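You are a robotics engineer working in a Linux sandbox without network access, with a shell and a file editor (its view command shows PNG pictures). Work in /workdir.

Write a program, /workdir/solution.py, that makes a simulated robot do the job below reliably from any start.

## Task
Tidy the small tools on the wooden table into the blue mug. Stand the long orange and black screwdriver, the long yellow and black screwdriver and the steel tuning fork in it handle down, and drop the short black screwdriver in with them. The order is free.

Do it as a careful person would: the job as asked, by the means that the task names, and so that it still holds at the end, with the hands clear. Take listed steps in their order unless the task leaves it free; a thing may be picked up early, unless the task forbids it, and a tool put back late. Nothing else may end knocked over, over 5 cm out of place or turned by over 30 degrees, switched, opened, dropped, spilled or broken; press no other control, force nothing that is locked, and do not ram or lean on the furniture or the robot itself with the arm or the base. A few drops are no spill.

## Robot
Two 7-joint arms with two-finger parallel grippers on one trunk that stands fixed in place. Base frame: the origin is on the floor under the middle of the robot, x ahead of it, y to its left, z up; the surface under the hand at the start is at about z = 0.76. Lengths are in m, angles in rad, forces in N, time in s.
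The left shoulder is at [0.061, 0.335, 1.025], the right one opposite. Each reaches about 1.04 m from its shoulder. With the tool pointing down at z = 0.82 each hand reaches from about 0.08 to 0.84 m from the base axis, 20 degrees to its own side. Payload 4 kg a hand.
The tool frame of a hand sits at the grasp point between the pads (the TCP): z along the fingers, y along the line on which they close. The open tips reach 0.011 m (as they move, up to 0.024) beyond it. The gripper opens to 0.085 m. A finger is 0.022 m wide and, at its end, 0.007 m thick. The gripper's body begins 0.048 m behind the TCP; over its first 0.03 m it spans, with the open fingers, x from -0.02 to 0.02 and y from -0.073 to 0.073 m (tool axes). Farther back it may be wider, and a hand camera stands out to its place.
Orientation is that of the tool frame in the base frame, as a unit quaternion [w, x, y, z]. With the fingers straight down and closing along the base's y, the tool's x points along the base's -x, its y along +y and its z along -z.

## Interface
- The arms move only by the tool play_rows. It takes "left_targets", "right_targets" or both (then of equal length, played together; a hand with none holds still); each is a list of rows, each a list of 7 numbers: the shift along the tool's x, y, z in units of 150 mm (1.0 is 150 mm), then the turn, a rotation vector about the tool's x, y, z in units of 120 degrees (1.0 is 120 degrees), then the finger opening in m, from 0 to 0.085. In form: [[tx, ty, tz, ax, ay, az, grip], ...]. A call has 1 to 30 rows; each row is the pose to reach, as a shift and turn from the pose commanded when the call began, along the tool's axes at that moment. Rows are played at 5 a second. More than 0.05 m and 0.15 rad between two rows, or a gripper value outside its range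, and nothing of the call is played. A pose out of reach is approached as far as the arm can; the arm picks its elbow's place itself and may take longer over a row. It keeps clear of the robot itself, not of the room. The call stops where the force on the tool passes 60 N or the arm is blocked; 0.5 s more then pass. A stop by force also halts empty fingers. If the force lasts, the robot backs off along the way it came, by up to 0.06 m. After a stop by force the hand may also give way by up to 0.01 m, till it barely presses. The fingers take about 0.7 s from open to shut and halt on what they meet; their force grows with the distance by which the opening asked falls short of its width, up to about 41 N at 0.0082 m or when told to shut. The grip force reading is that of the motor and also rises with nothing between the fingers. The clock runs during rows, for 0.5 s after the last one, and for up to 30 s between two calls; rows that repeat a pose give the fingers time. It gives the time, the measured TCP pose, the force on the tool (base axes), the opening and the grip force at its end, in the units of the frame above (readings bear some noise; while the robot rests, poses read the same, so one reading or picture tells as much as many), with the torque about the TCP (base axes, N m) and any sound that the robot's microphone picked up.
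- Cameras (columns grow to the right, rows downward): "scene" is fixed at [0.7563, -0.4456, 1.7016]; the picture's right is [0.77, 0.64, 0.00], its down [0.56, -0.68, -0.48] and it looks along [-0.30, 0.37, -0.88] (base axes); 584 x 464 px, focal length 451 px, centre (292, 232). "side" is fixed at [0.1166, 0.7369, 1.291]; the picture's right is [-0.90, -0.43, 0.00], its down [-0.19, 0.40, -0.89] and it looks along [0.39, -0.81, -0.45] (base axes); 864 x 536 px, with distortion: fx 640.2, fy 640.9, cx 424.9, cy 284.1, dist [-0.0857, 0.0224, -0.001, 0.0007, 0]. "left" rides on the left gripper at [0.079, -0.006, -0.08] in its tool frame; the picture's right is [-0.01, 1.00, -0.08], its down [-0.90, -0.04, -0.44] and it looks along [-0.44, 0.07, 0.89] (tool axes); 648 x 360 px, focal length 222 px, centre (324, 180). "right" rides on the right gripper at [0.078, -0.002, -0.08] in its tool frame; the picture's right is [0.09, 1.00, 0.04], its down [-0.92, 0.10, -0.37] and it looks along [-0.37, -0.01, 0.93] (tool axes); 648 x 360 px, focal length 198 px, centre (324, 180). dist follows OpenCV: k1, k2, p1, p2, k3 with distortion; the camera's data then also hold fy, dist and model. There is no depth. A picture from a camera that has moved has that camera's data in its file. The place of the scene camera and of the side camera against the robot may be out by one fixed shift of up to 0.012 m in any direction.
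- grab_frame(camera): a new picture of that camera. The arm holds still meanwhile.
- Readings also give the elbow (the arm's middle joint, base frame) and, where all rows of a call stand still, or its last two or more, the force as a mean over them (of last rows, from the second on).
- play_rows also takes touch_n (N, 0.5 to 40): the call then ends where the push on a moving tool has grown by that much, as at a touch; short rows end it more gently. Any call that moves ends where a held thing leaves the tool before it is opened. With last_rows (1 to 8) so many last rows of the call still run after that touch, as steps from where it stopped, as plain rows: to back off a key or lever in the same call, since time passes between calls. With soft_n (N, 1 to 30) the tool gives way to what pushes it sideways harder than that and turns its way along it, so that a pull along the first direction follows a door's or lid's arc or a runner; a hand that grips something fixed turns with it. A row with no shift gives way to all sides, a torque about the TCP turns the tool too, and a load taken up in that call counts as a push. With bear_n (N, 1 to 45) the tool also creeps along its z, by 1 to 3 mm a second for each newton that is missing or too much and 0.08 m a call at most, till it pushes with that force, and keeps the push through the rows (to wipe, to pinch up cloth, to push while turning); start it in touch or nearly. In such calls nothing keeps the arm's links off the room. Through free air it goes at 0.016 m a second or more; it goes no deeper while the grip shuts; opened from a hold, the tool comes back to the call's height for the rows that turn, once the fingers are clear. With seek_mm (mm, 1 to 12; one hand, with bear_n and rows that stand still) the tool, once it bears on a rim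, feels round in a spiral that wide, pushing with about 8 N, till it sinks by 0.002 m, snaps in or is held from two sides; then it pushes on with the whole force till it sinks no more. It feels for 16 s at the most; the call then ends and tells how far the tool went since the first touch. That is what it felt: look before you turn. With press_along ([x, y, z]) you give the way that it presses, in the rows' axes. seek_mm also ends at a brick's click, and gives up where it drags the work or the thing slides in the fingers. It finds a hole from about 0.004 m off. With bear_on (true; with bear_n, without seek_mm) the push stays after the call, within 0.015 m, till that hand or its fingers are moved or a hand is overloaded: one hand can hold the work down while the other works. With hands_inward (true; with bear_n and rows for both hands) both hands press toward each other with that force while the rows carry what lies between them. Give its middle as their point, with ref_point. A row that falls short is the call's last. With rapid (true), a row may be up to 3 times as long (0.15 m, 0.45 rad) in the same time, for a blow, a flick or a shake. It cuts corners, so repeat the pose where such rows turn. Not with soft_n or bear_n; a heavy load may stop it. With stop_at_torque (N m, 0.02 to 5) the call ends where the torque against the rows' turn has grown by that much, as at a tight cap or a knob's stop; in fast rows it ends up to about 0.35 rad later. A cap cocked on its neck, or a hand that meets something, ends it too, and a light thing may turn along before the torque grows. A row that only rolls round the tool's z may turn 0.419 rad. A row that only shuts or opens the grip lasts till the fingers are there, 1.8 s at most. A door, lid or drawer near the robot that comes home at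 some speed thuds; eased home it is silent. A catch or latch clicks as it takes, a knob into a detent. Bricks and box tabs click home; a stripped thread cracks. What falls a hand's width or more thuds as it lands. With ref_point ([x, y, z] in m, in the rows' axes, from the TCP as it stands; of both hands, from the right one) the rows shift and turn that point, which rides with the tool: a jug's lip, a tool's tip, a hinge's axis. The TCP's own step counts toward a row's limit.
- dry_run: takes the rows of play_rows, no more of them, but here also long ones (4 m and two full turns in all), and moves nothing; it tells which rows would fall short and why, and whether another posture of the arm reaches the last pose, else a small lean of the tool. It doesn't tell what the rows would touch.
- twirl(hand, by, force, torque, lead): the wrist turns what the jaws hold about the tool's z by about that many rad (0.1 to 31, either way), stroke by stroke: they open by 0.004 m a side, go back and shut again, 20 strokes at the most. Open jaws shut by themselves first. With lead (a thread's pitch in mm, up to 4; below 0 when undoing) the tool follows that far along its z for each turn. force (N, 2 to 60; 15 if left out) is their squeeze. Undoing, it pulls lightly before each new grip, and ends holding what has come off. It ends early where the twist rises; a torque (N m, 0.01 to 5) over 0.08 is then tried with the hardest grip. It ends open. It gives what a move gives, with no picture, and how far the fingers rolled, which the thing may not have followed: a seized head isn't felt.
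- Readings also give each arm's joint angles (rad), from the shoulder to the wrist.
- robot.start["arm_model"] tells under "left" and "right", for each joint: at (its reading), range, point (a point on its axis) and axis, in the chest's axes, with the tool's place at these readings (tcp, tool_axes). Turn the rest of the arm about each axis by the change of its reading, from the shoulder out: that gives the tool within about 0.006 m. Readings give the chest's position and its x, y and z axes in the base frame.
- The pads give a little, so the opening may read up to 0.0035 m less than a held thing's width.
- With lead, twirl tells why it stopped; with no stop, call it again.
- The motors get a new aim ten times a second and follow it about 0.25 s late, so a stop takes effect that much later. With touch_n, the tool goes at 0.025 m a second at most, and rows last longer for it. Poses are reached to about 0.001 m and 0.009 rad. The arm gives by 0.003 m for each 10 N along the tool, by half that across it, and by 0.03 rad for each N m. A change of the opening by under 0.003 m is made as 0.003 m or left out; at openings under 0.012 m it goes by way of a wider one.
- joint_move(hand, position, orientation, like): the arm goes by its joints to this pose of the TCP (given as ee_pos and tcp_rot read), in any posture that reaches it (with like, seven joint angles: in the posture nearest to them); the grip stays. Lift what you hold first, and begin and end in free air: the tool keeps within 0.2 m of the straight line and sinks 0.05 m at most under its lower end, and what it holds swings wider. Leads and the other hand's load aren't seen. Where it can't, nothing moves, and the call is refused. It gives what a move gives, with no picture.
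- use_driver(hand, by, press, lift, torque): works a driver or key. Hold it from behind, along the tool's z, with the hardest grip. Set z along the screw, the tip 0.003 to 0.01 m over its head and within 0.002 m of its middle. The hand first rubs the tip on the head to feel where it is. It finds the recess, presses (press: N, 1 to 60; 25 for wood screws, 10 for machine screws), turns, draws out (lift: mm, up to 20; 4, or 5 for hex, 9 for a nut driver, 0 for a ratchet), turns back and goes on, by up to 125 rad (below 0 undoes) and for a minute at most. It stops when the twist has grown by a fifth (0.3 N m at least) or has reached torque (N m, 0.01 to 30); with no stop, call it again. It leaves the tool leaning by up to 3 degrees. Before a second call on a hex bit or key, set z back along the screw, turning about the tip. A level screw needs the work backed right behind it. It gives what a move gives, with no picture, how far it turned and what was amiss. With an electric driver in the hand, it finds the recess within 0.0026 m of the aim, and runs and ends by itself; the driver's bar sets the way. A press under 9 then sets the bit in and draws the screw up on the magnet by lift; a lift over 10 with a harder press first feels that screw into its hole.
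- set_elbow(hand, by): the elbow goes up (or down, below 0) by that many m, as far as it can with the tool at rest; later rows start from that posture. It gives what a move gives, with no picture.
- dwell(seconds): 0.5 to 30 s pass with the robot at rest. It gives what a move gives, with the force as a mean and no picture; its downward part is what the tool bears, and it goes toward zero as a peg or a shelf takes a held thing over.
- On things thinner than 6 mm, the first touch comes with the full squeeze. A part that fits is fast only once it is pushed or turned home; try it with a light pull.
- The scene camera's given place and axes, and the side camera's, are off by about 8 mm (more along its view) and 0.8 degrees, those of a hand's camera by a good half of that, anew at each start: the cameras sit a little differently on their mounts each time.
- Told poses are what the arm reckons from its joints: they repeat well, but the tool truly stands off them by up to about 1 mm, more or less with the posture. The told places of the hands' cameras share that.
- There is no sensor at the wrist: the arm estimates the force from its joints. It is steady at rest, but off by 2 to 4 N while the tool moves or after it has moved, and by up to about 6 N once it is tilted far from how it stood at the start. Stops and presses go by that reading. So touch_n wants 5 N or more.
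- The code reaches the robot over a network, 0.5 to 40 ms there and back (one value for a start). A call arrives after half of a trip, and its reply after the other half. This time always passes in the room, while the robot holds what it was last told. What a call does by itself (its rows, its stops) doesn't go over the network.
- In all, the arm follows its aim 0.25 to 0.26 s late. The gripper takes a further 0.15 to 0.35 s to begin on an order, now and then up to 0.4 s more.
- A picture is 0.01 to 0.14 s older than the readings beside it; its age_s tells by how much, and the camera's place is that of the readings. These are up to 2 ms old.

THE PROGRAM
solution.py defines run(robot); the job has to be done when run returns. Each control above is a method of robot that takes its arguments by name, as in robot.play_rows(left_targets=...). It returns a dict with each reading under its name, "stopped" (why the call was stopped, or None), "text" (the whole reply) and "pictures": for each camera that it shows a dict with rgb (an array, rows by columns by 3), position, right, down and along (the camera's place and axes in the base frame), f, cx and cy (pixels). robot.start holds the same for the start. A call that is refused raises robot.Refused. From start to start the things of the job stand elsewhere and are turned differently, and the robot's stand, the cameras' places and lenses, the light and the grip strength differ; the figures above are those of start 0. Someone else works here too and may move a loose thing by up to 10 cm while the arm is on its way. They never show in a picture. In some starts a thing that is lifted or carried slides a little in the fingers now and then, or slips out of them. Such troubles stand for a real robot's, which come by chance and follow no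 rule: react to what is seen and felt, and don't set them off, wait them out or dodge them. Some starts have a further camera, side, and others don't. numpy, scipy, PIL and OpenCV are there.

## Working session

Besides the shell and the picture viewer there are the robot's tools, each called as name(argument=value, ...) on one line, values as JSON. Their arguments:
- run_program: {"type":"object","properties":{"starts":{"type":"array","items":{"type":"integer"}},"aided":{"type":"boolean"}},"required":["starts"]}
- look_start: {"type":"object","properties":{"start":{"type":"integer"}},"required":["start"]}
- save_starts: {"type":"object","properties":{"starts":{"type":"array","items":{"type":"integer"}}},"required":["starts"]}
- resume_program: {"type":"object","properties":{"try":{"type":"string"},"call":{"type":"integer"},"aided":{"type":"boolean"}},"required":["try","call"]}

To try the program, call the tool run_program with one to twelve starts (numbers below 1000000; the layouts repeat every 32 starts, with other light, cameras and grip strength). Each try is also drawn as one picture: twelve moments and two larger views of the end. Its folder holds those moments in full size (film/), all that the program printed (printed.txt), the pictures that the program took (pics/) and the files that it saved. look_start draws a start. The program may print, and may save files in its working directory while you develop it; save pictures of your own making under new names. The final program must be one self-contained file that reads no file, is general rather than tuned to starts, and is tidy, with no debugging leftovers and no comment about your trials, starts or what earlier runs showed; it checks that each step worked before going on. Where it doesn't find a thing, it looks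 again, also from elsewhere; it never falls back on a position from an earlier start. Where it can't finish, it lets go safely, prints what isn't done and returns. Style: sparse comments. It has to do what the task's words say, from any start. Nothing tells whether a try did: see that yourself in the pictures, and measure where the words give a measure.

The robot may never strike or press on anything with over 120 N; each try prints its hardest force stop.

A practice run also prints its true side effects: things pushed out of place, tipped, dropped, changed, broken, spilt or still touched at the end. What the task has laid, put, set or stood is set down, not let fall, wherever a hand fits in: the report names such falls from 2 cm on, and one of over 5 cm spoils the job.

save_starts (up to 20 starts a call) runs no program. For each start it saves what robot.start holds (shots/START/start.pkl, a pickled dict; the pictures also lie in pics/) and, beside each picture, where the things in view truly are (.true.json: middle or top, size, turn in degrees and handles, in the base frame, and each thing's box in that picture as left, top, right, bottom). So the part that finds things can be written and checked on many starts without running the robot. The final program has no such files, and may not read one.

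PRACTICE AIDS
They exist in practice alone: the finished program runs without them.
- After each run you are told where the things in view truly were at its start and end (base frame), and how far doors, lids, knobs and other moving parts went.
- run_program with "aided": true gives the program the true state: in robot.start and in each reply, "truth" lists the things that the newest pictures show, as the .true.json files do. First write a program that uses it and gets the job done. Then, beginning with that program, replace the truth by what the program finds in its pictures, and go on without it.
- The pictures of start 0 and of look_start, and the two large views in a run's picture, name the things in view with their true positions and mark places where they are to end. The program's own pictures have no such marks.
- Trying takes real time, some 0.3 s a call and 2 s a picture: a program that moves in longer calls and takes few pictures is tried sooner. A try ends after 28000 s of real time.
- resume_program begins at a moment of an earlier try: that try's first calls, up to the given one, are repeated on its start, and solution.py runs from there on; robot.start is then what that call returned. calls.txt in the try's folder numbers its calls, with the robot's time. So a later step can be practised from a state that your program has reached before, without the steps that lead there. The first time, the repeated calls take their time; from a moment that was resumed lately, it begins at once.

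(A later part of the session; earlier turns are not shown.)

View /tmp/m.png

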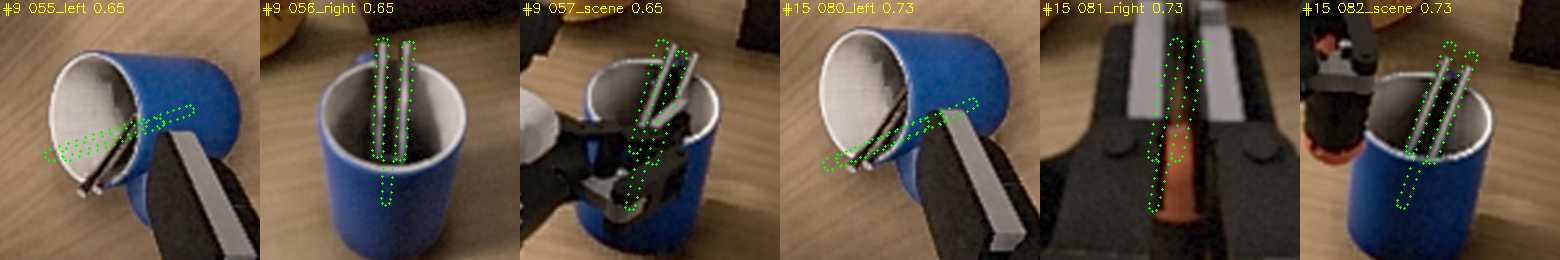

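```bash
cd /workdir && wc -l src/*.py && cat src/70_job.py
```

```text
   95 src/00_head.py
  122 src/10_arm.py
  181 src/20_view.py
  198 src/30_shapes.py
  179 src/40_room.py
  258 src/50_body.py
  247 src/60_plan.py
  216 src/65_scout.py
  318 src/70_job.py
 1814 total
# ---------------------------------------------------------------- the job

ORDER = (FORK, *LONG, STUBBY)
STEPS = 24


class Job:
    def __init__(self, body, troubles):
        self.body, self.troubles, self.scout = body, troubles, Scout(body)
        self.space, self.planner = self.scout.space, self.scout.planner
        self.way, self.grasps, self.reasons, self.stuck = self.planner.choose_way(), {}, {}, None
        self.steps, self.setbacks, self.straightened = Counter(), Counter(), Counter()
        dump('survey', self)  #D

    def holds(self, hand):
        return abs(self.body.width(hand) - self.grasps[hand].width) < 0.002 + 0.08 * self.grasps[hand].width

    def check_hold(self, hand):
        if not self.holds(hand):
            shape, hold = self.space.held.pop(hand)
            self.scout.last_seen[shape] = shape.middle(self.body.pose(hand) @ hold)
            raise Setback(f"the {shape.name} slipped out of the fingers")

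    def pick(self, shape, option):
        body, space, scout, hand, grasp = self.body, self.space, self.scout, option.hand, option.grasp
        note('PICK', shape.name, hand, round(option.cost, 2), grasp.hold.inverse().z)  #D
        scout.rest(OTHER[hand])
        space.travel(hand, option.postures, option.costs)
        body.grip(hand, OPEN)
        views = scout.look(hand, "scene")
        above, near, _ = pick_path(scout.read_lying(shape, views) @ grasp.hold.inverse())
        body.gap[hand], self.grasps[hand] = grasp.gap, grasp
        try:
            body.move(hand, above, near)
            pose = scout.read_lying(shape, scout.look(hand), views)
            above, near, at = pick_path(pose @ grasp.hold.inverse())
            body.move(hand, near)
            if body.feel(hand, at.shifted(-0.004 * Z * (shape is FORK))):
                note('touch', body.pose(hand).p - at.p, body.state[hand + '_contact_force'])  #D
                body.move(hand, body.pose(hand).shifted(Z * (0.001 + fingertip(grasp.width) - fingertip(grasp.gap))))
            scout.read_lying(shape, scout.look(hand), views)
            if norm(body.pose(hand).p - at.p) > 0.0065:
                raise Setback(f"the fingers did not get round the {shape.name}")
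            if grasp.pull:
                scout.last_seen[shape] = shape.middle(space.lying.pop(shape)) - grasp.pull * unit(level(at.z))
                body.feel(hand, body.pose(hand).shifted(-grasp.pull * unit(level(at.z))), 8)
                above, near, _ = pick_path(body.pose(hand))
            else:
                self.pinch(shape, hand)
        finally:
            body.move(hand, near, step=0.012)
            inward = space.table.inward(shape.middle(above @ grasp.hold), 0.17) * (hand in space.held)
            inside = [pose.shifted(inward) for pose in (near, above) if inward.any()]
            body.move(hand, *[pose for pose in inside if space.can_slide(hand, pose)] or [above], step=0.012)

    def pinch(self, shape, hand):
        body, pose = self.body, self.space.lying.pop(shape)
        self.scout.last_seen[shape] = shape.middle(pose)
        body.grip(hand, 0)
        note('width', body.width(hand))  #D
        if not self.holds(hand):
            body.grip(hand, max(self.grasps[hand].gap, body.width(hand) + 0.008))
            raise Setback(f"the fingers missed the {shape.name}")
        hold = body.pose(hand).inverse() @ pose
        self.space.held[hand] = shape, Pose(hold.p * [1, 0, 1], frame(hold.z * [1, 0, 1], -Z))

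    def lay_down(self, hand):
        body, space = self.body, self.space
        shape, hold = space.held[hand]
        seat = self.planner.seat(shape, self.way)
        self.scout.rest(OTHER[hand])
        for hold in hold, self.grasps[hand].hold:
            grasp = self.grasps[hand]._replace(hold=squared(hold))
            for place, postures, costs in self.planner.landings(shape, hand, grasp, seat)[:1]:
                note('LAY', shape.name, shape.middle(place))  #D
                space.travel(hand, postures, costs)
                self.check_hold(hand)
                above, near, at = pick_path(place @ grasp.hold.inverse())
                body.move(hand, near)
                body.feel(hand, at, 8)
                body.grip(hand, grasp.gap)
                del space.held[hand]
                space.lying[shape] = place
                body.move(hand, near, above, step=0.012)
                return
        raise Setback(f"there is no room to lay the {shape.name} down")

    def mug_path(self, hand):
        shape, hold = self.space.held[hand]
        return self.planner.mug_path(shape, hold, self.planner.seat(shape, self.way))

    def watch_mug(self, worker, path):
        at = self.body.pose(worker)
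        load = [np.c_[at(part[:, :3]), part[:, 3]] for part in self.space.load(worker)]
        balls = np.vstack([self.body.balls(worker)[:-4], *load])
        self.scout.watch(OTHER[worker], self.space.mug + 0.14 * Z - 0.035 * self.way,
                         lambda way, rise, distance: 3 * (way @ self.way) ** 2 + 3 * (rise - 0.6) ** 2 + 8 * distance,
                         np.vstack([self.body.balls(worker)] + [balls + [*(pose.p - at.p), 0] for pose in path]))

    def measure(self, hand, contents):
        """Looks at the held tool and the mug; gives the hand's poses over the rim and at the seat."""
        self.check_hold(hand)
        views = self.scout.look()
        self.scout.read_hold(hand, views)
        self.scout.read_mug(views)
        if contents:
            self.scout.read_contents(views)
        _, over, at = self.mug_path(hand)
        if norm(rotvec(self.body.pose(hand).R.T @ over.R)) > rad(12):
            raise Setback("the tool has turned in the fingers")
        return over, at

    def lower(self, hand, at, enough):
        """Feels the held tool down to its seat, stepping aside where it catches; gives how far short it stays."""
        body, across = self.body, np.cross(Z, self.way)
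        for count, aside in enumerate([0 * Z, 0 * Z, -self.way, self.way, across, -across, -2 * self.way]):
            goal = at.shifted(0.002 * aside)
            if aside.any():
                body.move(hand, goal.shifted(Z * (body.pose(hand).p[2] - at.p[2] + 0.005)))
            body.feel(hand, goal.shifted(-0.002 * Z), 8 if count else 5)
            note('down', body.pose(hand).p - at.p, body.state[hand + '_contact_force'], body.width(hand))  #D
            self.check_hold(hand)
            short = body.pose(hand).p[2] - at.p[2]
            if short < (enough if count else 0.005):
                break
        return short

    def put(self, hand, postures, costs):
        body, space = self.body, self.space
        shape = space.held[hand][0]
        note('PUT', shape.name); dump('put', self)  #D
        self.scout.rest(OTHER[hand])
        space.travel(hand, postures, costs)
        self.watch_mug(hand, self.mug_path(hand))
        for contents in True, False:
            over, at = self.measure(hand, contents)
            if self.in_the_way(shape) or not space.can_slide(hand, over):
                raise Setback(f"there is no room for the {shape.name}")
            body.move(hand, over)
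        if self.lower(hand, at, 0.008 if space.standing else 0.02) > (0.016 if shape is STUBBY else 0.02):
            self.stuck = shape
            body.move(hand, over, step=0.008)
            raise Setback(f"the {shape.name} does not go into the mug")
        if shape in LONG and STUBBY not in space.standing:
            self.ease(hand, self.planner.settled(shape, body.pose(hand) @ space.held[hand][1], self.way))
        released = body.pose(hand) @ space.held[hand][1]
        self.let_go(hand)
        if shape is STUBBY and self.raised(shape, space.standing[shape]) > 0.008:
            self.nudge(hand, released)

    def nudge(self, hand, released):
        """Presses the short screwdriver lightly down with the shut fingers, and feels how deep it sits."""
        body, space, home = self.body, self.space, self.body.pose(hand)
        at = home.shifted(released(0.016 * Z) + 0.016 * Z - home(np.array([-0.011, 0, fingertip(0) - 0.001])))
        above, down = at.shifted(0.005 * Z), at.shifted(Z * (0.002 - self.raised(STUBBY, released)))
        note('NUDGE', self.raised(STUBBY, space.standing[STUBBY]), space.hand_room([down], hand_balls(0) - BRUSH, STUBBY))  #D
        if not all(space.can_slide(hand, pose, 0, STUBBY) for pose in (above, down.shifted(0.003 * Z))):
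            return
        body.grip(hand, 0)
        try:
            body.move(hand, above, step=0.008)
            body.feel(hand, down, 9, 0.0015)
            note('pressed', body.pose(hand).p - down.p, body.state[hand + '_contact_force'])  #D
            space.standing[STUBBY] = felt = released.shifted(Z * (body.pose(hand).p - at.p))
        finally:
            body.move(hand, above, home, step=0.008)
        self.inspect()
        space.standing[STUBBY] = felt

    def ease(self, hand, pose):
        """Takes the held tool to another pose on the mug's floor."""
        self.body.feel(hand, (pose @ self.space.held[hand][1].inverse()).shifted(0.001 * Z), 8)

    def let_go(self, hand):
        """Leaves the held tool in the mug, and looks at how it stands."""
        body, space = self.body, self.space
        report(self)  #D
        for more in 0.006, 0.012:
            body.grip(hand, self.grasps[hand].width + more)
        shape, hold = space.held.pop(hand)
        self.scout.confirmed.discard(shape)
        space.standing[shape] = (body.pose(hand) @ hold).shifted(-0.036 * Z * (shape is STUBBY))
        back = body.pose(hand).shifted(-0.08 * body.pose(hand).z)
        body.move(hand, back, step=0.008)
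        body.gap[hand] = OPEN
        body.move(hand, back.shifted(0.03 * Z), step=0.008)
        self.inspect()

    def inspect(self):
        views = self.scout.look()
        report(self)  #D
        self.scout.read_mug(views)
        self.scout.read_contents(views)

    def goal(self, shape):
        """Where a tool that is in the mug ought to stand."""
        paired = shape in LONG and all(tool in self.space.standing for tool in LONG)
        pose = self.space.standing[shape] if paired else self.planner.seat(shape, self.way)
        return self.planner.settled(shape, pose, self.way)

    def in_the_way(self, shape):
        """The tool in the mug, if any, that has to be straightened for this one to go down."""
        planner, standing = self.planner, self.space.standing
        if shape in standing:
            tight = [tool for tool in LONG if tool in standing and tool is not shape]
        else:
            seat = planner.seat(shape, self.way)
            room = planner.leeway(shape, seat)
            tight = [tool for tool in room if room[tool] < (-0.008 if shape is STUBBY else -0.006)]
            if FORK in room and standing[FORK].z[2] < np.cos(rad(21)):
                tight.append(FORK)
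            if room and not tight and (shape is self.stuck or planner.put_cost(shape, seat) >= NO_WAY):
                tight = list(room)
            if room: note('  leeway', shape.name, [round(1000 * r) for r in room.values()])  #D
        return min((tool for tool in tight if tool is not STUBBY and self.straightened[tool] < 2), default=None,
                   key=lambda tool: self.straightened[tool] - apart(tool, standing[tool], self.goal(tool)))

    def straighten(self, shape):
        body, space, scout, planner = self.body, self.space, self.scout, self.planner
        self.straightened[shape] += 1
        self.stuck = None
        note('STRAIGHTEN', shape.name); dump('straighten', self)  #D
        _, hand, grasp, postures, costs = self.choose(shape, planner.regrips(shape, self.goal(shape), self.way))
        scout.rest(OTHER[hand])
        space.travel(hand, postures, costs)
        back = body.pose(hand)
        self.watch_mug(hand, [back.shifted(0.08 * back.z)])
        views = scout.look()
        scout.read_mug(views)
        scout.read_contents(views)
        pose = Pose(space.standing[shape].p, frame(space.standing[shape].z, -back.z))
        at = pose @ grasp.hold.inverse()
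        body.gap[hand], self.grasps[hand] = grasp.gap, grasp
        body.move(hand, at.shifted(-0.05 * at.z), step=0.005)
        if not body.feel(hand, at):
            body.grip(hand, 0)
        note('width', body.width(hand), body.pose(hand).p - at.p)  #D
        goal = self.goal(shape)
        space.held[hand] = shape, body.pose(hand).inverse() @ pose
        if self.holds(hand):
            self.ease(hand, goal if shape is FORK else Pose(goal.p, frame(goal.z, -back.z)))
        self.let_go(hand)

    def choose(self, shape, options):
        """The best option, or after several setbacks another one."""
        if not options:
            raise Setback(f"no hand can get at the {shape.name}")
        return options[max(0, self.setbacks[shape] - 2) % len(options)]

    def advance(self, shape):
        """Takes the next step toward having the tool in the mug."""
        space, planner = self.space, self.planner
        seat, blocker = planner.seat(shape, self.way), self.in_the_way(shape)
        if space.held:
            (hand, (_, hold)), = space.held.items()
            self.check_hold(hand)
            postures, _, costs = planner.puts(shape, seat, hand, self.grasps[hand]._replace(hold=hold), BRUSH)
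            if len(postures) and not blocker and self.steps[shape] % 8:
                self.put(hand, postures, costs)
            else:
                self.lay_down(hand)
                raise Setback(f"the {shape.name} had to be laid down again")
        elif blocker:
            self.straighten(blocker)
        elif shape in space.lying:
            options = planner.options(shape, space.lying[shape], [seat])[0]
            self.pick(shape, self.choose(shape, options or planner.takes(shape) or planner.takes(shape, 2 * BRUSH)))
        elif shape not in space.standing:
            self.scout.seek(shape)

    def raised(self, shape, pose):
        """How far a tool at the pose is off the mug's floor."""
        foot = pose(0.016 * Z)[2] + 0.016 - shape.length if shape is STUBBY else pose.p[2]
        return foot - self.space.mug[2] - MUG_FLOOR

    def done(self, shape):
        pose = self.space.standing.get(shape)
        return pose is not None and self.raised(shape, pose) < (0.021 if shape is STUBBY else 0.039)

    def work(self):
        while True:
            held = [shape for shape, _ in self.space.held.values()]
            todo = [shape for shape in held or ORDER if not self.done(shape) and self.steps[shape] < STEPS]
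            if not todo:
                return
            self.steps[todo[0]] += 1
            try:
                self.advance(todo[0])
            except self.troubles as why:
                note('SETBACK', why); dump('setback', self)  #D
                self.setbacks[todo[0]] += 1
                self.reasons[todo[0]] = why

    def withdraw(self):
        """Sets down what is still held, and takes the hands away."""
        body, space = self.body, self.space
        for hand in list(space.held):
            with suppress(*self.troubles):
                body.feel(hand, body.pose(hand).shifted(Z * (space.table.z - body.pose(hand).p[2])))
                body.grip(hand, self.grasps[hand].gap)
                del space.held[hand]
                body.move(hand, pick_path(body.pose(hand))[0], step=0.008)
        for hand in HANDS * 2:
            with suppress(*self.troubles):
                self.scout.rest(hand)


def run(robot):
    troubles = Setback, robot.Refused
    try:
        job = Job(Body(robot), troubles)
    except troubles as why:
        print(f"Not done: no tool is in the mug ({why}).")
        return
    job.work()
    job.withdraw()
    for shape in itertools.filterfalse(job.done, ORDER):
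        print(f"Not done: the {shape.name} is not down in the mug ({job.reasons.get(shape, 'it sits too high')}).")
```

```bash
cd /workdir && cat dev/x_slump.py dev/build.py dev/sub.py; diff <(cat dev/solution_033.py) <(python3 dev/build.py final >/dev/null; cat solution.py)
```

```text
_let_go = Job.let_go
def let_go(self, hand):
    shape, hold = self.space.held[hand]
    if shape is FORK and not self.straightened[shape]:
        k = int(self.space.mug[0] * 1e5) % 3; out = turns(Z, rad((0, 25, -25)[k])) @ self.way
        self.ease(hand, Pose(self.space.mug + Z * 0.009 - 0.008 * out, frame(Z + 0.2 * out, -self.way)))
    _let_go(self, hand)
Job.let_go = let_go
import glob,sys
src='\n\n'.join(open(f).read() for f in sorted(glob.glob('/workdir/src/*.py')))
if sys.argv[1:]==['final']: src=''.join(l for l in src.splitlines(True) if not l.rstrip().endswith('#D'))
else: src+=open('/workdir/dev/hooks.py').read()+''.join(open(f).read() for f in sys.argv[1:])
compile(src,'solution.py','exec'); open('/workdir/solution.py','w').write(src); print(len(src.splitlines()),'lines')
def sub(p,*pairs):
    p='/workdir/'+p; s=open(p).read()
    for a,b in pairs:
        if isinstance(a,tuple): a=s[s.index(a[0]):s.index(a[1],s.index(a[0]))] if a[1] else s[s.index(a[0]):]
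        assert s.count(a)>=1,(p,a); s=s.replace(a,b)
    open(p,'w').write(s)
1513c1513
<         self.way, self.grasps, self.reasons = self.planner.choose_way(), {}, {}
---
>         self.way, self.grasps, self.reasons, self.stuck = self.planner.choose_way(), {}, {}, None
1613c1613
<         for count, aside in enumerate([0 * Z, -self.way, self.way, across, -across, -2 * self.way]):
---
>         for count, aside in enumerate([0 * Z, 0 * Z, -self.way, self.way, across, -across, -2 * self.way]):
1615,1616c1615,1616
<             if count:
<                 body.move(hand, goal.shifted(Z * (body.pose(hand).p[2] - at.p[2] + 0.003)))
---
>             if aside.any():
>                 body.move(hand, goal.shifted(Z * (body.pose(hand).p[2] - at.p[2] + 0.005)))
1620c1620
<             if short < enough:
---
>             if short < (enough if count else 0.005):
1635c1635,1636
<         if self.lower(hand, at, 0.005) > (0.016 if shape is STUBBY else 0.035):
---
>         if self.lower(hand, at, 0.008 if space.standing else 0.02) > (0.016 if shape is STUBBY else 0.02):
>             self.stuck = shape
1639a1641
>         released = body.pose(hand) @ space.held[hand][1]
1641,1642c1643,1644
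<         if shape is STUBBY and self.raised(shape) > 0.008:
<             self.nudge(hand)
---
>         if shape is STUBBY and self.raised(shape, space.standing[shape]) > 0.008:
>             self.nudge(hand, released)
1644,1645c1646,1647
<     def nudge(self, hand):
<         """Presses the short screwdriver lightly down with the shut fingers, where it has caught between the others."""
---
>     def nudge(self, hand, released):
>         """Presses the short screwdriver lightly down with the shut fingers, and feels how deep it sits."""
1647,1649c1649,1650
<         top = space.standing[STUBBY](0.016 * Z) + 0.016 * Z
<         at = home.shifted(top - home(np.array([-0.011, 0, fingertip(0) - 0.001])))
<         above, down = at.shifted(0.01 * Z), at.shifted(Z * (0.002 - self.raised(STUBBY)))
---
>         at = home.shifted(released(0.016 * Z) + 0.016 * Z - home(np.array([-0.011, 0, fingertip(0) - 0.001])))
>         above, down = at.shifted(0.005 * Z), at.shifted(Z * (0.002 - self.raised(STUBBY, released)))
1656c1657
<             space.standing[STUBBY] = space.standing[STUBBY].shifted(Z * (body.pose(hand).p - at.p))
---
>             space.standing[STUBBY] = felt = released.shifted(Z * (body.pose(hand).p - at.p))
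1659a1661
>         space.standing[STUBBY] = felt
1699c1701,1703
<             if room and not tight and planner.put_cost(shape, seat) >= NO_WAY:
---
>             if FORK in room and standing[FORK].z[2] < np.cos(rad(21)):
>                 tight.append(FORK)
>             if room and not tight and (shape is self.stuck or planner.put_cost(shape, seat) >= NO_WAY):
1706a1711
>         self.stuck = None
1754,1757c1759,1762
<     def raised(self, shape):
<         """How far a tool in the mug is off its floor."""
<         pose, floor = self.space.standing[shape], self.space.mug[2] + MUG_FLOOR
<         return (pose(0.016 * Z)[2] + 0.016 - shape.length if shape is STUBBY else pose.p[2]) - floor
---
>     def raised(self, shape, pose):
>         """How far a tool at the pose is off the mug's floor."""
>         foot = pose(0.016 * Z)[2] + 0.016 - shape.length if shape is STUBBY else pose.p[2]
>         return foot - self.space.mug[2] - MUG_FLOOR
1760c1765,1766
<         return shape in self.space.standing and self.raised(shape) < (0.021 if shape is STUBBY else 0.039)
---
>         pose = self.space.standing.get(shape)
>         return pose is not None and self.raised(shape, pose) < (0.021 if shape is STUBBY else 0.039)
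```

```bash
cd /workdir && cat src/60_plan.py
```

```text
# ---------------------------------------------------------------- choosing grasps and places

Grasp = namedtuple("Grasp", "hold gap width cost pull", defaults=[0])
Option = namedtuple("Option", "cost hand grasp postures costs")
NO_WAY = 50


def make_grasp(shape, place, tilt, roll, up):
    """A pinch across the lying tool; the hand leans by tilt, and has its camera, toward the end that up names."""
    nearest = shape.balls[abs(shape.balls[:, 2] - place).argmin()]
    width = 2 * (abs(nearest[1]) + nearest[3])
    gap = width + (0.018 if abs(roll) < 15 else 0.008)
    R = turns(Z, rad(roll)) @ frame(-np.cos(rad(tilt)) * X - np.sin(rad(tilt)) * up * Z, up * Z)
    bite, lying = 0.007, shape.lying(0 * X, X, 0)
    hand = Pose(place * Z - R[:, 2] * (fingertip(width) - bite), R)
    corners = [(x, s * (g / 2 + 0.007), fingertip(g)) for g in (gap, width) for x in (-0.011, 0.011) for s in (1, -1)]
    back = max(0, 0.0004 - (lying @ hand)(np.array(corners))[:, 2].min()) / -(lying @ hand).z[2]
    if shape is not FORK and bite - back < 0.0018:
        return None
    cost = (tilt / 35) ** 2 + (roll / 20) ** 2 + (back / 0.005) ** 2 + 2 * (width < 0.01 and shape not in LONG)
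    return Grasp(hand.shifted(-back * R[:, 2]).inverse(), gap, width, cost)


def grasps(shape, *choices):
    made = (make_grasp(shape, *choice) for choice in itertools.product(*choices))
    return sorted(filter(None, made), key=lambda grasp: grasp.cost)


def standing_grasps(shape):
    """Grasps that leave the end free that goes into the mug."""
    if shape is FORK:
        return grasps(shape, [0.11], (0, 10), [0], [1])
    if shape is STUBBY:
        return grasps(shape, [0.017], (6, 16, 26, 36), (0, -12, 12), [-1])
    return grasps(shape, [0.126], (0, 10, 20, 28), (0, -10, 10), [1])


def upper_grasps(shape):
    """Grasps on a tool that stands in the mug."""
    place, width = (0.115 if shape is FORK else 0.16), standing_grasps(shape)[0].width
    axes = (frame(-np.cos(tilt) * X - np.sin(tilt) * Z, Z) for tilt in rad([0, 15, 30]))
    return [Grasp(Pose(place * Z - 0.016 * R[:, 2], R).inverse(), width + 0.014, width, 0) for R in axes]


def moving_grasps(shape):
    if shape is FORK:
        return grasps(shape, (0.06, 0.085, 0.11, 0.015), (0, -10, 10, -22, 22, -35, 35), [0], (1, -1))
    places = (0.02, 0.07) if shape is STUBBY else (0.045, 0.09, 0.122)
    return grasps(shape, places, range(-45, 46, 15), (0, -10, 10, -18, 18, -23, 23, -27, 27), (1, -1))


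def rakes():
    """Both fingertips on the table beside the fork, with the hand leaning over it, to draw it that way."""
    for lean, side, camera, pull in itertools.product(rad([15, 25, 35, 45]), (1, -1), (1, -1), (0.1, 0.05)):
        R = frame(side * np.sin(lean) * Y - np.cos(lean) * X, camera * Y)
        corner = R @ [-0.011 * side * camera, 0, fingertip(0.03)]
        hand = Pose([0.0005 - FORK.rest, 0.024 * side, 0.07] - corner, R)
        yield Grasp(hand.inverse(), 0.03, 0.03, 2 + lean - 10 * pull, pull)


def squared(hold):
    """The same hold with the tool's x toward the hand, as the pads leave it."""
    return Pose(hold.p, frame(hold.z, -Z))


def pick_path(at):
    """The hand's way down to a pose at the table and up again."""
    near = at.shifted(0.012 * Z - 0.022 * at.z)
    return [at.shifted(0.045 * Z - 0.055 * at.z), near, at]


def aim_camera(mount, eye, target, right):
    return Pose(eye, frame(target - eye, right)) @ mount.inverse()


class Planner:
    def __init__(self, space):
        self.space, self.body = space, space.body
        self.rest, self.resting = {}, {}
        for hand, arm in self.body.arms.items():
            inward = heading(-0.8 * SIDE[hand])
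            q = arm.postures(Pose(arm.shoulder + [0.24, 0.04 * SIDE[hand], 0.13], frame(0.35 * inward - Z, -inward)))
            self.rest[hand] = q[arm.forward(q)[2][:, 3, 2] > arm.forward(q)[2][:, 3, 2].max() - 0.015]
            centres, radii = arm.balls(self.rest[hand], hand_balls(OPEN))
            self.resting[hand] = np.c_[centres.mean(0), radii + 0.01]

    def leeway(self, shape, seat):
        """The room that each tool in the mug leaves for this one to come down to the seat."""
        balls, room = shape.placed(seat), {}
        for tool, pose in self.space.standing.items():
            if tool is not shape:
                other = tool.placed(pose)[tool.balls[:, 2] > 0.06 * (tool is FORK)]
                gaps = cdist(balls[:, :2], other[:, :2]) - balls[:, 3:] - other[:, 3]
                room[tool] = gaps[balls[:, 2:3] < other[:, 2] + 0.04].min(initial=1.0)
        return room

    def seat(self, shape, way):
        """Where a tool is let go in the mug when the hands come along way: its own side, or the next with room."""
        floor = self.space.mug + Z * MUG_FLOOR

        def placed(turn):
            if shape is FORK:
                out = turns(Z, turn + rad(5)) @ way
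                return Pose(floor + 0.017 * out, frame(Z + 0.14 * out, -way))
            if shape is STUBBY:
                return Pose(floor - 0.018 * turns(Z, turn) @ way + Z * 0.138, frame(-Z, -way))
            out = turns(Z, turn + rad(70)) @ way
            return Pose(floor + 0.015 * out, frame(Z + 0.04 * out, -way))

        def rating(turn):
            return min([0, *self.leeway(shape, placed(turn)).values()]) - 0.0006 * abs(turn)

        reach = 60 if shape is STUBBY else 180
        return placed(max(rad(np.arange(-reach, reach + 1, 4)), key=rating))

    def leaning(self, pose, way):
        """A standing screwdriver with its top leant away from the hands, which opens a gap for the short one."""
        butt, across = pose(0.016 * Z), np.cross(Z, way)
        side = np.sign((butt - self.space.mug) @ across) * across
        collar = self.space.mug + Z * MUG_HEIGHT + 0.011 * way + 0.0165 * side
        return pose.turned(np.cross(pose.z, unit(collar - butt)), butt)

    def settled(self, shape, pose, way):
        """How a tool that has come down at the pose is best left for those that follow."""
        if shape not in LONG:
            return pose
        if any(tool in self.space.standing for tool in LONG if tool is not shape):
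            return self.leaning(pose, way)
        return pose.shifted(0.004 * unit(level(pose.p - self.space.mug)))

    def mug_path(self, shape, hold, seat):
        """The hand's way from beside the mug, over its rim and down to the seat."""
        at = seat @ squared(hold).inverse()
        over = at.shifted(Z * (self.space.mug[2] + MUG_HEIGHT + 0.04 - shape.placed(seat)[:, 2].min()))
        return [over.shifted(0.08 * unit(level(seat.R[:, 0]))), over, at]

    def picks(self, shape, pose, hand, grasp, brush=0):
        path = pick_path(pose @ grasp.hold.inverse())
        return self.space.chains(hand, path, hand_balls(grasp.gap) - brush, self.resting[OTHER[hand]], shape)

    def puts(self, shape, seat, hand, grasp, brush=0):
        path = self.mug_path(shape, grasp.hold, seat)
        path.append(path[-1].shifted(-0.08 * path[-1].z))
        return self.space.chains(hand, path, hand_balls(grasp.width) - brush, self.resting[OTHER[hand]], shape)

    def put_cost(self, shape, seat):
        """The least cost of bringing the tool to the seat in a plain grasp."""
        plain = [grasp for grasp in standing_grasps(shape) if abs(grasp.hold.R[1, 0]) < 0.01]
        return min(grasp.cost + self.puts(shape, seat, hand, grasp)[2].min(initial=NO_WAY)
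                   for hand in HANDS for grasp in plain)

    def options(self, shape, pose, seats):
        """For each seat, the ways to take the tool from the pose and stand it there without changing the grip."""
        found = [[] for _ in seats]
        for hand, grasp in itertools.product(HANDS, standing_grasps(shape)):
            postures, _, costs = self.picks(shape, pose, hand, grasp)
            for options, seat in zip(found, seats if len(postures) else []):
                later, _, later_costs = self.puts(shape, seat, hand, grasp)
                if len(later):
                    total = grasp.cost + costs + (later_costs + 0.5 * effort(postures[:, None], later)).min(1)
                    options.append(Option(total.min(), hand, grasp, postures, total))
        return [sorted(options, key=lambda option: option.cost) for options in found]

    def choose_way(self):
        """The side from which the hands can best bring all the tools to the mug."""
        ways = heading(rad(np.arange(-90, 91, 15)))
        total = np.zeros(len(ways))
        for shape, pose in self.space.lying.items():
            seats = [self.seat(shape, way) for way in ways]
            for k, options in enumerate(self.options(shape, pose, seats)):
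                total[k] += min([4 + self.put_cost(shape, seats[k])] + [option.cost for option in options])
        note('ways', total)  #D
        return ways[total.argmin()]

    def regrips(self, shape, goal, way):
        """Ways to take hold of a tool in the mug and bring it to the goal."""
        pose, found = self.space.standing[shape], []
        for hand, turn, grasp in itertools.product(HANDS, rad(range(-90, 91, 30)), upper_grasps(shape)):
            start, end = (Pose(at.p, frame(at.z, -turns(Z, angle) @ way)) @ grasp.hold.inverse()
                          for at, angle in ((pose, turn), (goal, turn * (shape is not FORK))))
            path = [start.shifted(-0.07 * start.z), start, end, end.shifted(-0.08 * end.z)]
            q, _, costs = self.space.chains(hand, path, hand_balls(grasp.gap) - BRUSH, self.resting[OTHER[hand]], shape)
            if len(q):
                costs = costs + 0.3 * abs(turn) + 3 * (shape is FORK) * (start.z @ pose.R[:, 1]) ** 2
                found.append(Option(costs.min(), hand, grasp, q, costs))
        return sorted(found, key=lambda option: option.cost)

    def takes(self, shape, brush=0):
        """Ways to take the tool only to lay it down elsewhere."""
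        pose, found = self.space.lying[shape], []
        for hand in HANDS:
            tried = ((grasp, *self.picks(shape, pose, hand, grasp, brush)) for grasp in moving_grasps(shape))
            able = (Option(g.cost + costs.min(), hand, g, q, costs) for g, q, _, costs in tried if len(q))
            found += itertools.islice(able, 16)
        return sorted(found + (self.pulls() if shape is FORK else []), key=lambda option: option.cost)

    def pulls(self):
        """Ways to draw the fork nearer; it is too flat for the pinch of a hand that leans across it."""
        space, pose, found = self.space, self.space.lying[FORK], []
        for hand, rake in itertools.product(HANDS, rakes()):
            at = pose @ rake.hold.inverse()
            pull = -rake.pull * unit(level(at.z))
            swept = pose(FORK.balls[:, :3]) + np.linspace(0.3 * pull, pull, 5)[:, None] + 0.01 * Z
            if unit(pull) @ X < -0.6 and min(space.gaps(swept, FORK).min(), space.table.inside(swept).min()) > 0.015:
                path = pick_path(at) + pick_path(at.shifted(pull))[::-1]
                q, _, costs = space.chains(hand, path, hand_balls(rake.gap), self.resting[OTHER[hand]], FORK)
                found += [Option(rake.cost + costs.min(), hand, rake, q, costs)] if len(q) else []
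        return found

    def landings(self, shape, hand, grasp, seat):
        """Free places on the table for the held tool, first those from which it can best go to the seat."""
        space, table, pose = self.space, self.space.table, self.body.pose(hand) @ grasp.hold
        places = [shape.lying(middle, way, table.z) for way in heading(rad(np.arange(0, 360, 30)))
                  for middle in plane((0.3, 0.8), (-0.3, 0.3), 0, 0.04).reshape(-1, 3)]
        points = np.array([place(shape.balls[::3, :3]) for place in places])
        room = np.minimum(space.gaps(points + 0.01 * Z, shape), table.inside(points) - 0.03).min(1)
        change = [norm(shape.middle(place) - shape.middle(pose)) + 0.05 * norm(place.z - pose.z) for place in places]
        rating = ramp(room, 0.09, 0.03) + 2 * np.array(change)
        found = []
        for k in [k for k in np.argsort(rating) if room[k] > 0.025][:200]:
            postures, _, costs = self.picks(shape, places[k], hand, grasp)
            if len(postures):
                onward = min([option.cost for option in self.options(shape, places[k], [seat])[0]], default=NO_WAY)
                total = rating[k] + (costs + 0.5 * effort(self.body.joints(hand), postures)).min() + onward
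                found.append((total, places[k], postures, costs))
            if sum(entry[0] < NO_WAY for entry in found) >= 10 or len(found) >= 40:
                break
        return [entry[1:] for entry in sorted(found, key=lambda entry: entry[0])]

    def lookouts(self, hand, mount, target, others, cost_of):
        """Postures from which the hand's camera sees the target, and their costs."""
        places = [(cost_of(way, rise, distance), target + distance * (np.cos(rise) * way + np.sin(rise) * Z))
                  for way in heading(rad(np.arange(0, 360, 15))) for rise in rad([22, 36, 50, 65])
                  for distance in (0.24, 0.3, 0.38)]
        postures, costs = [np.empty((0, 7))], [np.empty(0)]
        for cost, eye in sorted(places, key=lambda place: place[0]):
            if ball_gaps(np.linspace(eye, target + 0.1 * unit(eye - target), 8), others).min() < 0.025:
                continue
            for roll in rad([0, 90, -90]):
                right = rot(roll * unit(target - eye)) @ np.cross(target - eye, Z)
                q, _, strain = self.space.chains(hand, [aim_camera(mount, eye, target, right)],
                                                 hand_balls(OPEN) + [0, 0, 0, 0.012], others)
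                postures.append(q)
                costs.append(cost + strain + 0.2 * abs(roll))
            if sum(len(q) > 0 for q in postures) >= 10:
                break
        return np.vstack(postures), np.hstack(costs)
```

```bash
cd /workdir && cat src/65_scout.py
```

```text
# ---------------------------------------------------------------- looking

SURVEY = [((0.33, 0.22, 1.08), (0.37, 0.16), 25), ((0.42, 0.19, 1.11), (0.48, 0.32), 95),
          ((0.61, 0.2, 1.08), (0.63, 0.17), 170), ((0.53, 0.38, 1.06), (0.5, 0.08), 245),
          ((0.56, 0.2, 1.17), (0.4, 0.15), 185)]
SECOND_SURVEY = [((0.68, 0.3, 1.12), (0.7, 0.25), 170), ((0.5, 0.22, 1.12), (0.62, 0.1), 90),
                 ((0.4, 0.25, 1.14), (0.65, 0.1), 10)]
CAMERAS = (*HANDS, "scene")
SURE, LIKELY = 0.6, 0.45


def misfit(shape, space, views):
    """A penalty for poses in which a tool hovers in the mug, or goes through it or through another handle."""
    mug, others, hidden = space.mug, space.things(shape), space.screen(shape)
    handles = others[others[:, 3] > 0.012]
    cap = np.vstack([0.011 * heading(rad(np.arange(0, 360, 45))) + 0.004 * Z, 0.002 * Z])

    def penalty(p, R):
        centres = p[:, None] + shape.balls[:, :3] @ R.transpose(0, 2, 1) - mug
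        through = (norm(centres[..., :2], axis=2) + shape.balls[:, 3] - MUG_BORE) * (centres[..., 2] < MUG_HEIGHT)
        foot = np.minimum(p[:, 2], p[:, 2] + shape.length * R[:, 2, 2]) - mug[2] - MUG_FLOOR
        total = 20 * np.maximum(0, np.maximum(through.max(1), -foot) - 0.001)
        total += 0.5 * ramp(ball_gaps(mug + centres[:, 4], handles) - shape.balls[4, 3], -0.01, -0.02)
        if shape is not STUBBY:
            return total + 4 * abs(foot)
        # Little but the short one's butt shows, so that has to be black in every picture.
        spots = (p[:, None] + cap @ R.transpose(0, 2, 1)).reshape(-1, 3)
        bright = [(v.at(v.clear, spots) - v.at(v.kinds, spots)[:, BLACK]) * ~hidden(v.pose.p, spots) for v in views]
        return total + 0.5 * np.max(bright, 0).reshape(len(p), -1).mean(1) ** 2
    return penalty


def apart(shape, a, b):
    return norm(shape.placed(a) - shape.placed(b), axis=1).max()


class Scout:
    """Finds the things, and keeps the space up to date."""

    def __init__(self, body):
        self.body, self.last_seen, self.confirmed = body, {}, set()
        views = [body.view(camera, body.state["pictures"][camera]) for camera in CAMERAS]
        self.mounts = {hand: body.pose(hand).inverse() @ view.told for hand, view in zip(HANDS, views)}
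        for stations in SURVEY, SECOND_SURVEY:
            views += self.survey(stations)
            body.tune_cameras(views)
            table = Table(views)
            mug = find_mug(views, table)
            if mug and mug.quality > SURE:
                break
        else:
            raise Setback("the mug was not found")
        place = level(mug.pose.p) + Z * table.z
        space = self.space = Space(body, table, place, find_handle(views, place))
        for shape in TOOLS:
            found = self.find_lying(shape, views)
            if found and found.quality > SURE:
                space.lying[shape] = found.pose
        space.clutter = Clutter(views, table, place, space.things())
        self.planner = Planner(space)

    def survey(self, stations):
        body, views = self.body, []
        for eye, target, yaw in stations:
            paths = {}
            for hand, side in SIDE.items():
                pose = aim_camera(self.mounts[hand], np.multiply(eye, [1, side, 1]),
                                  np.array([target[0], side * target[1], 0.76]), heading(rad(90 + side * yaw)))
                paths[hand] = body.pose(hand).steps_to(pose, 0.04, 0.13)
            rows = max(map(len, paths.values()))
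            if body.play({hand: (path + path[-1:] * rows)[:rows + 1] for hand, path in paths.items()}):
                break
            views += self.look(*(HANDS if views else CAMERAS))
        return views

    def look(self, *cameras):
        return [self.body.view(camera) for camera in cameras or CAMERAS]

    def rest(self, hand):
        body, postures = self.body, self.planner.rest[hand]
        if effort(body.joints(hand), postures).min() > 0.1:
            self.space.travel(hand, postures, body.arms[hand].strain(postures))
        if body.width(hand) < 0.07 and hand not in self.space.held:
            body.grip(hand, OPEN)

    def watch(self, hand, target, cost_of, others=None):
        """Brings a free hand's camera to bear on the target; tells whether it could."""
        if hand in self.space.held:
            return False
        others = self.body.balls(OTHER[hand]) if others is None else others
        try:
            self.space.travel(hand, *self.planner.lookouts(hand, self.mounts[hand], target, others, cost_of))
        except Setback:
            note('NO LOOKOUT', hand, target); dump('lookout', self)  #D
            return False
        if self.body.width(hand) < 0.07:
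            self.body.grip(hand, OPEN)
        return True

    def search(self, shape, near, find):
        """Looks from where the hands are, then round the place near, then all over the table."""
        table = self.space.table
        spots = plane((0.45, 0.8), (-0.36, 0.4), table.z, 0.24).reshape(-1, 3)
        targets = [level(near) + Z * table.z] * 3 + sorted(spots, key=lambda spot: norm(spot - near))
        views = self.look()
        for turn in range(len(targets) + 3):
            found = find(views[-6:])
            likely = found is not None and found.quality > SURE - 0.03
            if found: check('search', self, shape, found, views[-6:], found.pose)  #D
            if likely and found.seen > 0.5:
                return found.pose, views[-6:]
            if not targets:
                break
            target = shape.middle(found.pose) if likely else targets.pop(0)
            for hand in HANDS[::1 if target[1] > 0 else -1]:
                if OTHER[hand] not in self.space.held:
                    self.rest(OTHER[hand])
                if self.watch(hand, target, lambda way, rise, distance:
                              20 * abs(distance - 0.3) - 3 * rise - 0.7 * way @ heading(np.pi + 2.2 * turn)):
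                    views += self.look(hand, "scene")
                    break
        raise Setback(f"the {shape.name} was not found")

    def find_lying(self, shape, views, hint=None):
        return find_tool(shape, views, self.space.table, self.space.mug, self.space.things(shape), hint)

    def fit_standing(self, shape, views, guess, width):
        lengthwise = 0.006 if shape is STUBBY else 0.002
        spread = width * np.array([0.002, 0.002, lengthwise, 0.03, 0.03, 0.15 * (shape is FORK)])
        return fit(shape, views, guess, spread, 0.02 if shape is STUBBY else 0.1, self.space.screen(shape),
                   misfit(shape, self.space, views), 250)

    def find_standing(self, shape, views):
        middle, sign = self.space.mug + Z * MUG_HEIGHT / 2, -1 if shape is STUBBY else 1
        guesses = [Pose(middle + Z * 0.01 * (shape is STUBBY) - 0.045 * axis, frame(axis, way))
                   for way in heading(rad(np.arange(0, 360, 45))) for axis in [sign * unit(Z + 0.35 * way)]]
        return best_of(self.fit_standing(shape, views, guess, 3.5) for guess in guesses)

    def seek(self, shape):
        """Finds a tool again, on the table or in the mug."""
        space = self.space
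        near = self.last_seen.get(shape, space.mug - 0.15 * X)

        def find(views):
            inside = self.find_standing(shape, views) if norm(level(near - space.mug)) < 0.12 else None
            return best_of([self.find_lying(shape, views, near), inside])

        pose, views = self.search(shape, near, find)
        (space.standing if abs(pose.z[2]) > 0.5 else space.lying)[shape] = pose
        self.confirmed.add(shape)
        space.clutter.carve(views, space.things())

    def read_lying(self, shape, views, earlier=()):
        """Checks that the tool still lies where it did, and gives its pose."""
        space, guess = self.space, self.space.lying[shape]
        found = fit_lying(shape, views, guess, space.screen(shape))
        check('lying', self, shape, found, views, guess)  #D
        least, most = (0.38, 0.014) if earlier else (0.5, 0.02)
        if found.quality < least or apart(shape, found.pose, guess) > most:
            self.last_seen[shape] = shape.middle(space.lying.pop(shape))
            raise Setback(f"the {shape.name} is not where it was")
        if earlier:
            found = fit_lying(shape, [*earlier, *views], guess, space.screen(shape))
        space.lying[shape] = found.pose
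        return found.pose

    def read_hold(self, hand, views):
        """Measures how the tool sits in the fingers."""
        (shape, hold), at = self.space.held[hand], self.body.pose(hand)
        pinch = at(0.017 * Z)

        def fitted(guess, width):
            spread = width * np.array([0.002, 0.0005, 0.005, 0.005, 0.07, 0])
            return fit(shape, views, guess, spread, guess.inverse()(pinch)[2], self.space.screen(shape), None, 250)

        found = fitted(at @ hold, 1)
        if found.quality < SURE:
            swings = np.outer(rad(range(-45, 46, 15)), at.R[:, 1])
            swung = best_of(fitted((at @ hold).turned(swing, pinch), 2) for swing in swings)
            found = swung if evidence(swung) > max(evidence(found), 0.1) + 0.1 else found
        check('held', self, shape, found, views, at @ hold)  #D
        if found.quality > LIKELY:
            self.space.held[hand] = shape, at.inverse() @ found.pose

    def read_mug(self, views):
        """Checks that the mug still stands where it did."""
        space = self.space
        found = fit_mug(views, space.mug, space.screen(MUG))
        check('mug', self, MUG, found, views, STILL.shifted(space.mug))  #D
        if found.seen > 0.1 and (found.quality < LIKELY or norm(found.pose.p - space.mug) > 0.008):
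            pose, views = self.search(MUG, space.mug, lambda views: find_mug(views, space.table))
            shift = level(pose.p - space.mug)
            space.mug = space.mug + shift
            space.standing = {shape: pose.shifted(shift) for shape, pose in space.standing.items()}
            if norm(shift) > 0.008:
                space.handle = find_handle(views, space.mug)
            raise Setback("the mug is not where it was")
        space.mug = space.mug + level(found.pose.p - space.mug) * ramp(found.seen, 0.1, 0.8)

    def read_contents(self, views):
        """Measures how each tool stands in the mug; one that is missing there has to be sought."""
        space = self.space
        for shape, pose in reversed(list(space.standing.items())):
            found = self.fit_standing(shape, views, pose, 1)
            if found.quality < SURE:
                wider = self.fit_standing(shape, views, pose, 3.5)
                if wider.quality < 0.5:
                    wider = best_of([wider, self.find_standing(shape, views)])
                found = wider if evidence(wider) > max(evidence(found), 0.07) + 0.08 else found
            check('standing', self, shape, found, views, pose)  #D
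            if evidence(found) > 0.08:
                space.standing[shape] = found.pose
                self.confirmed.add(shape)
            elif shape not in {STUBBY, *self.confirmed} or evidence(found) < -0.05:
                self.last_seen[shape] = space.standing.pop(shape).p
                raise Setback(f"the {shape.name} is not where it was put")
```

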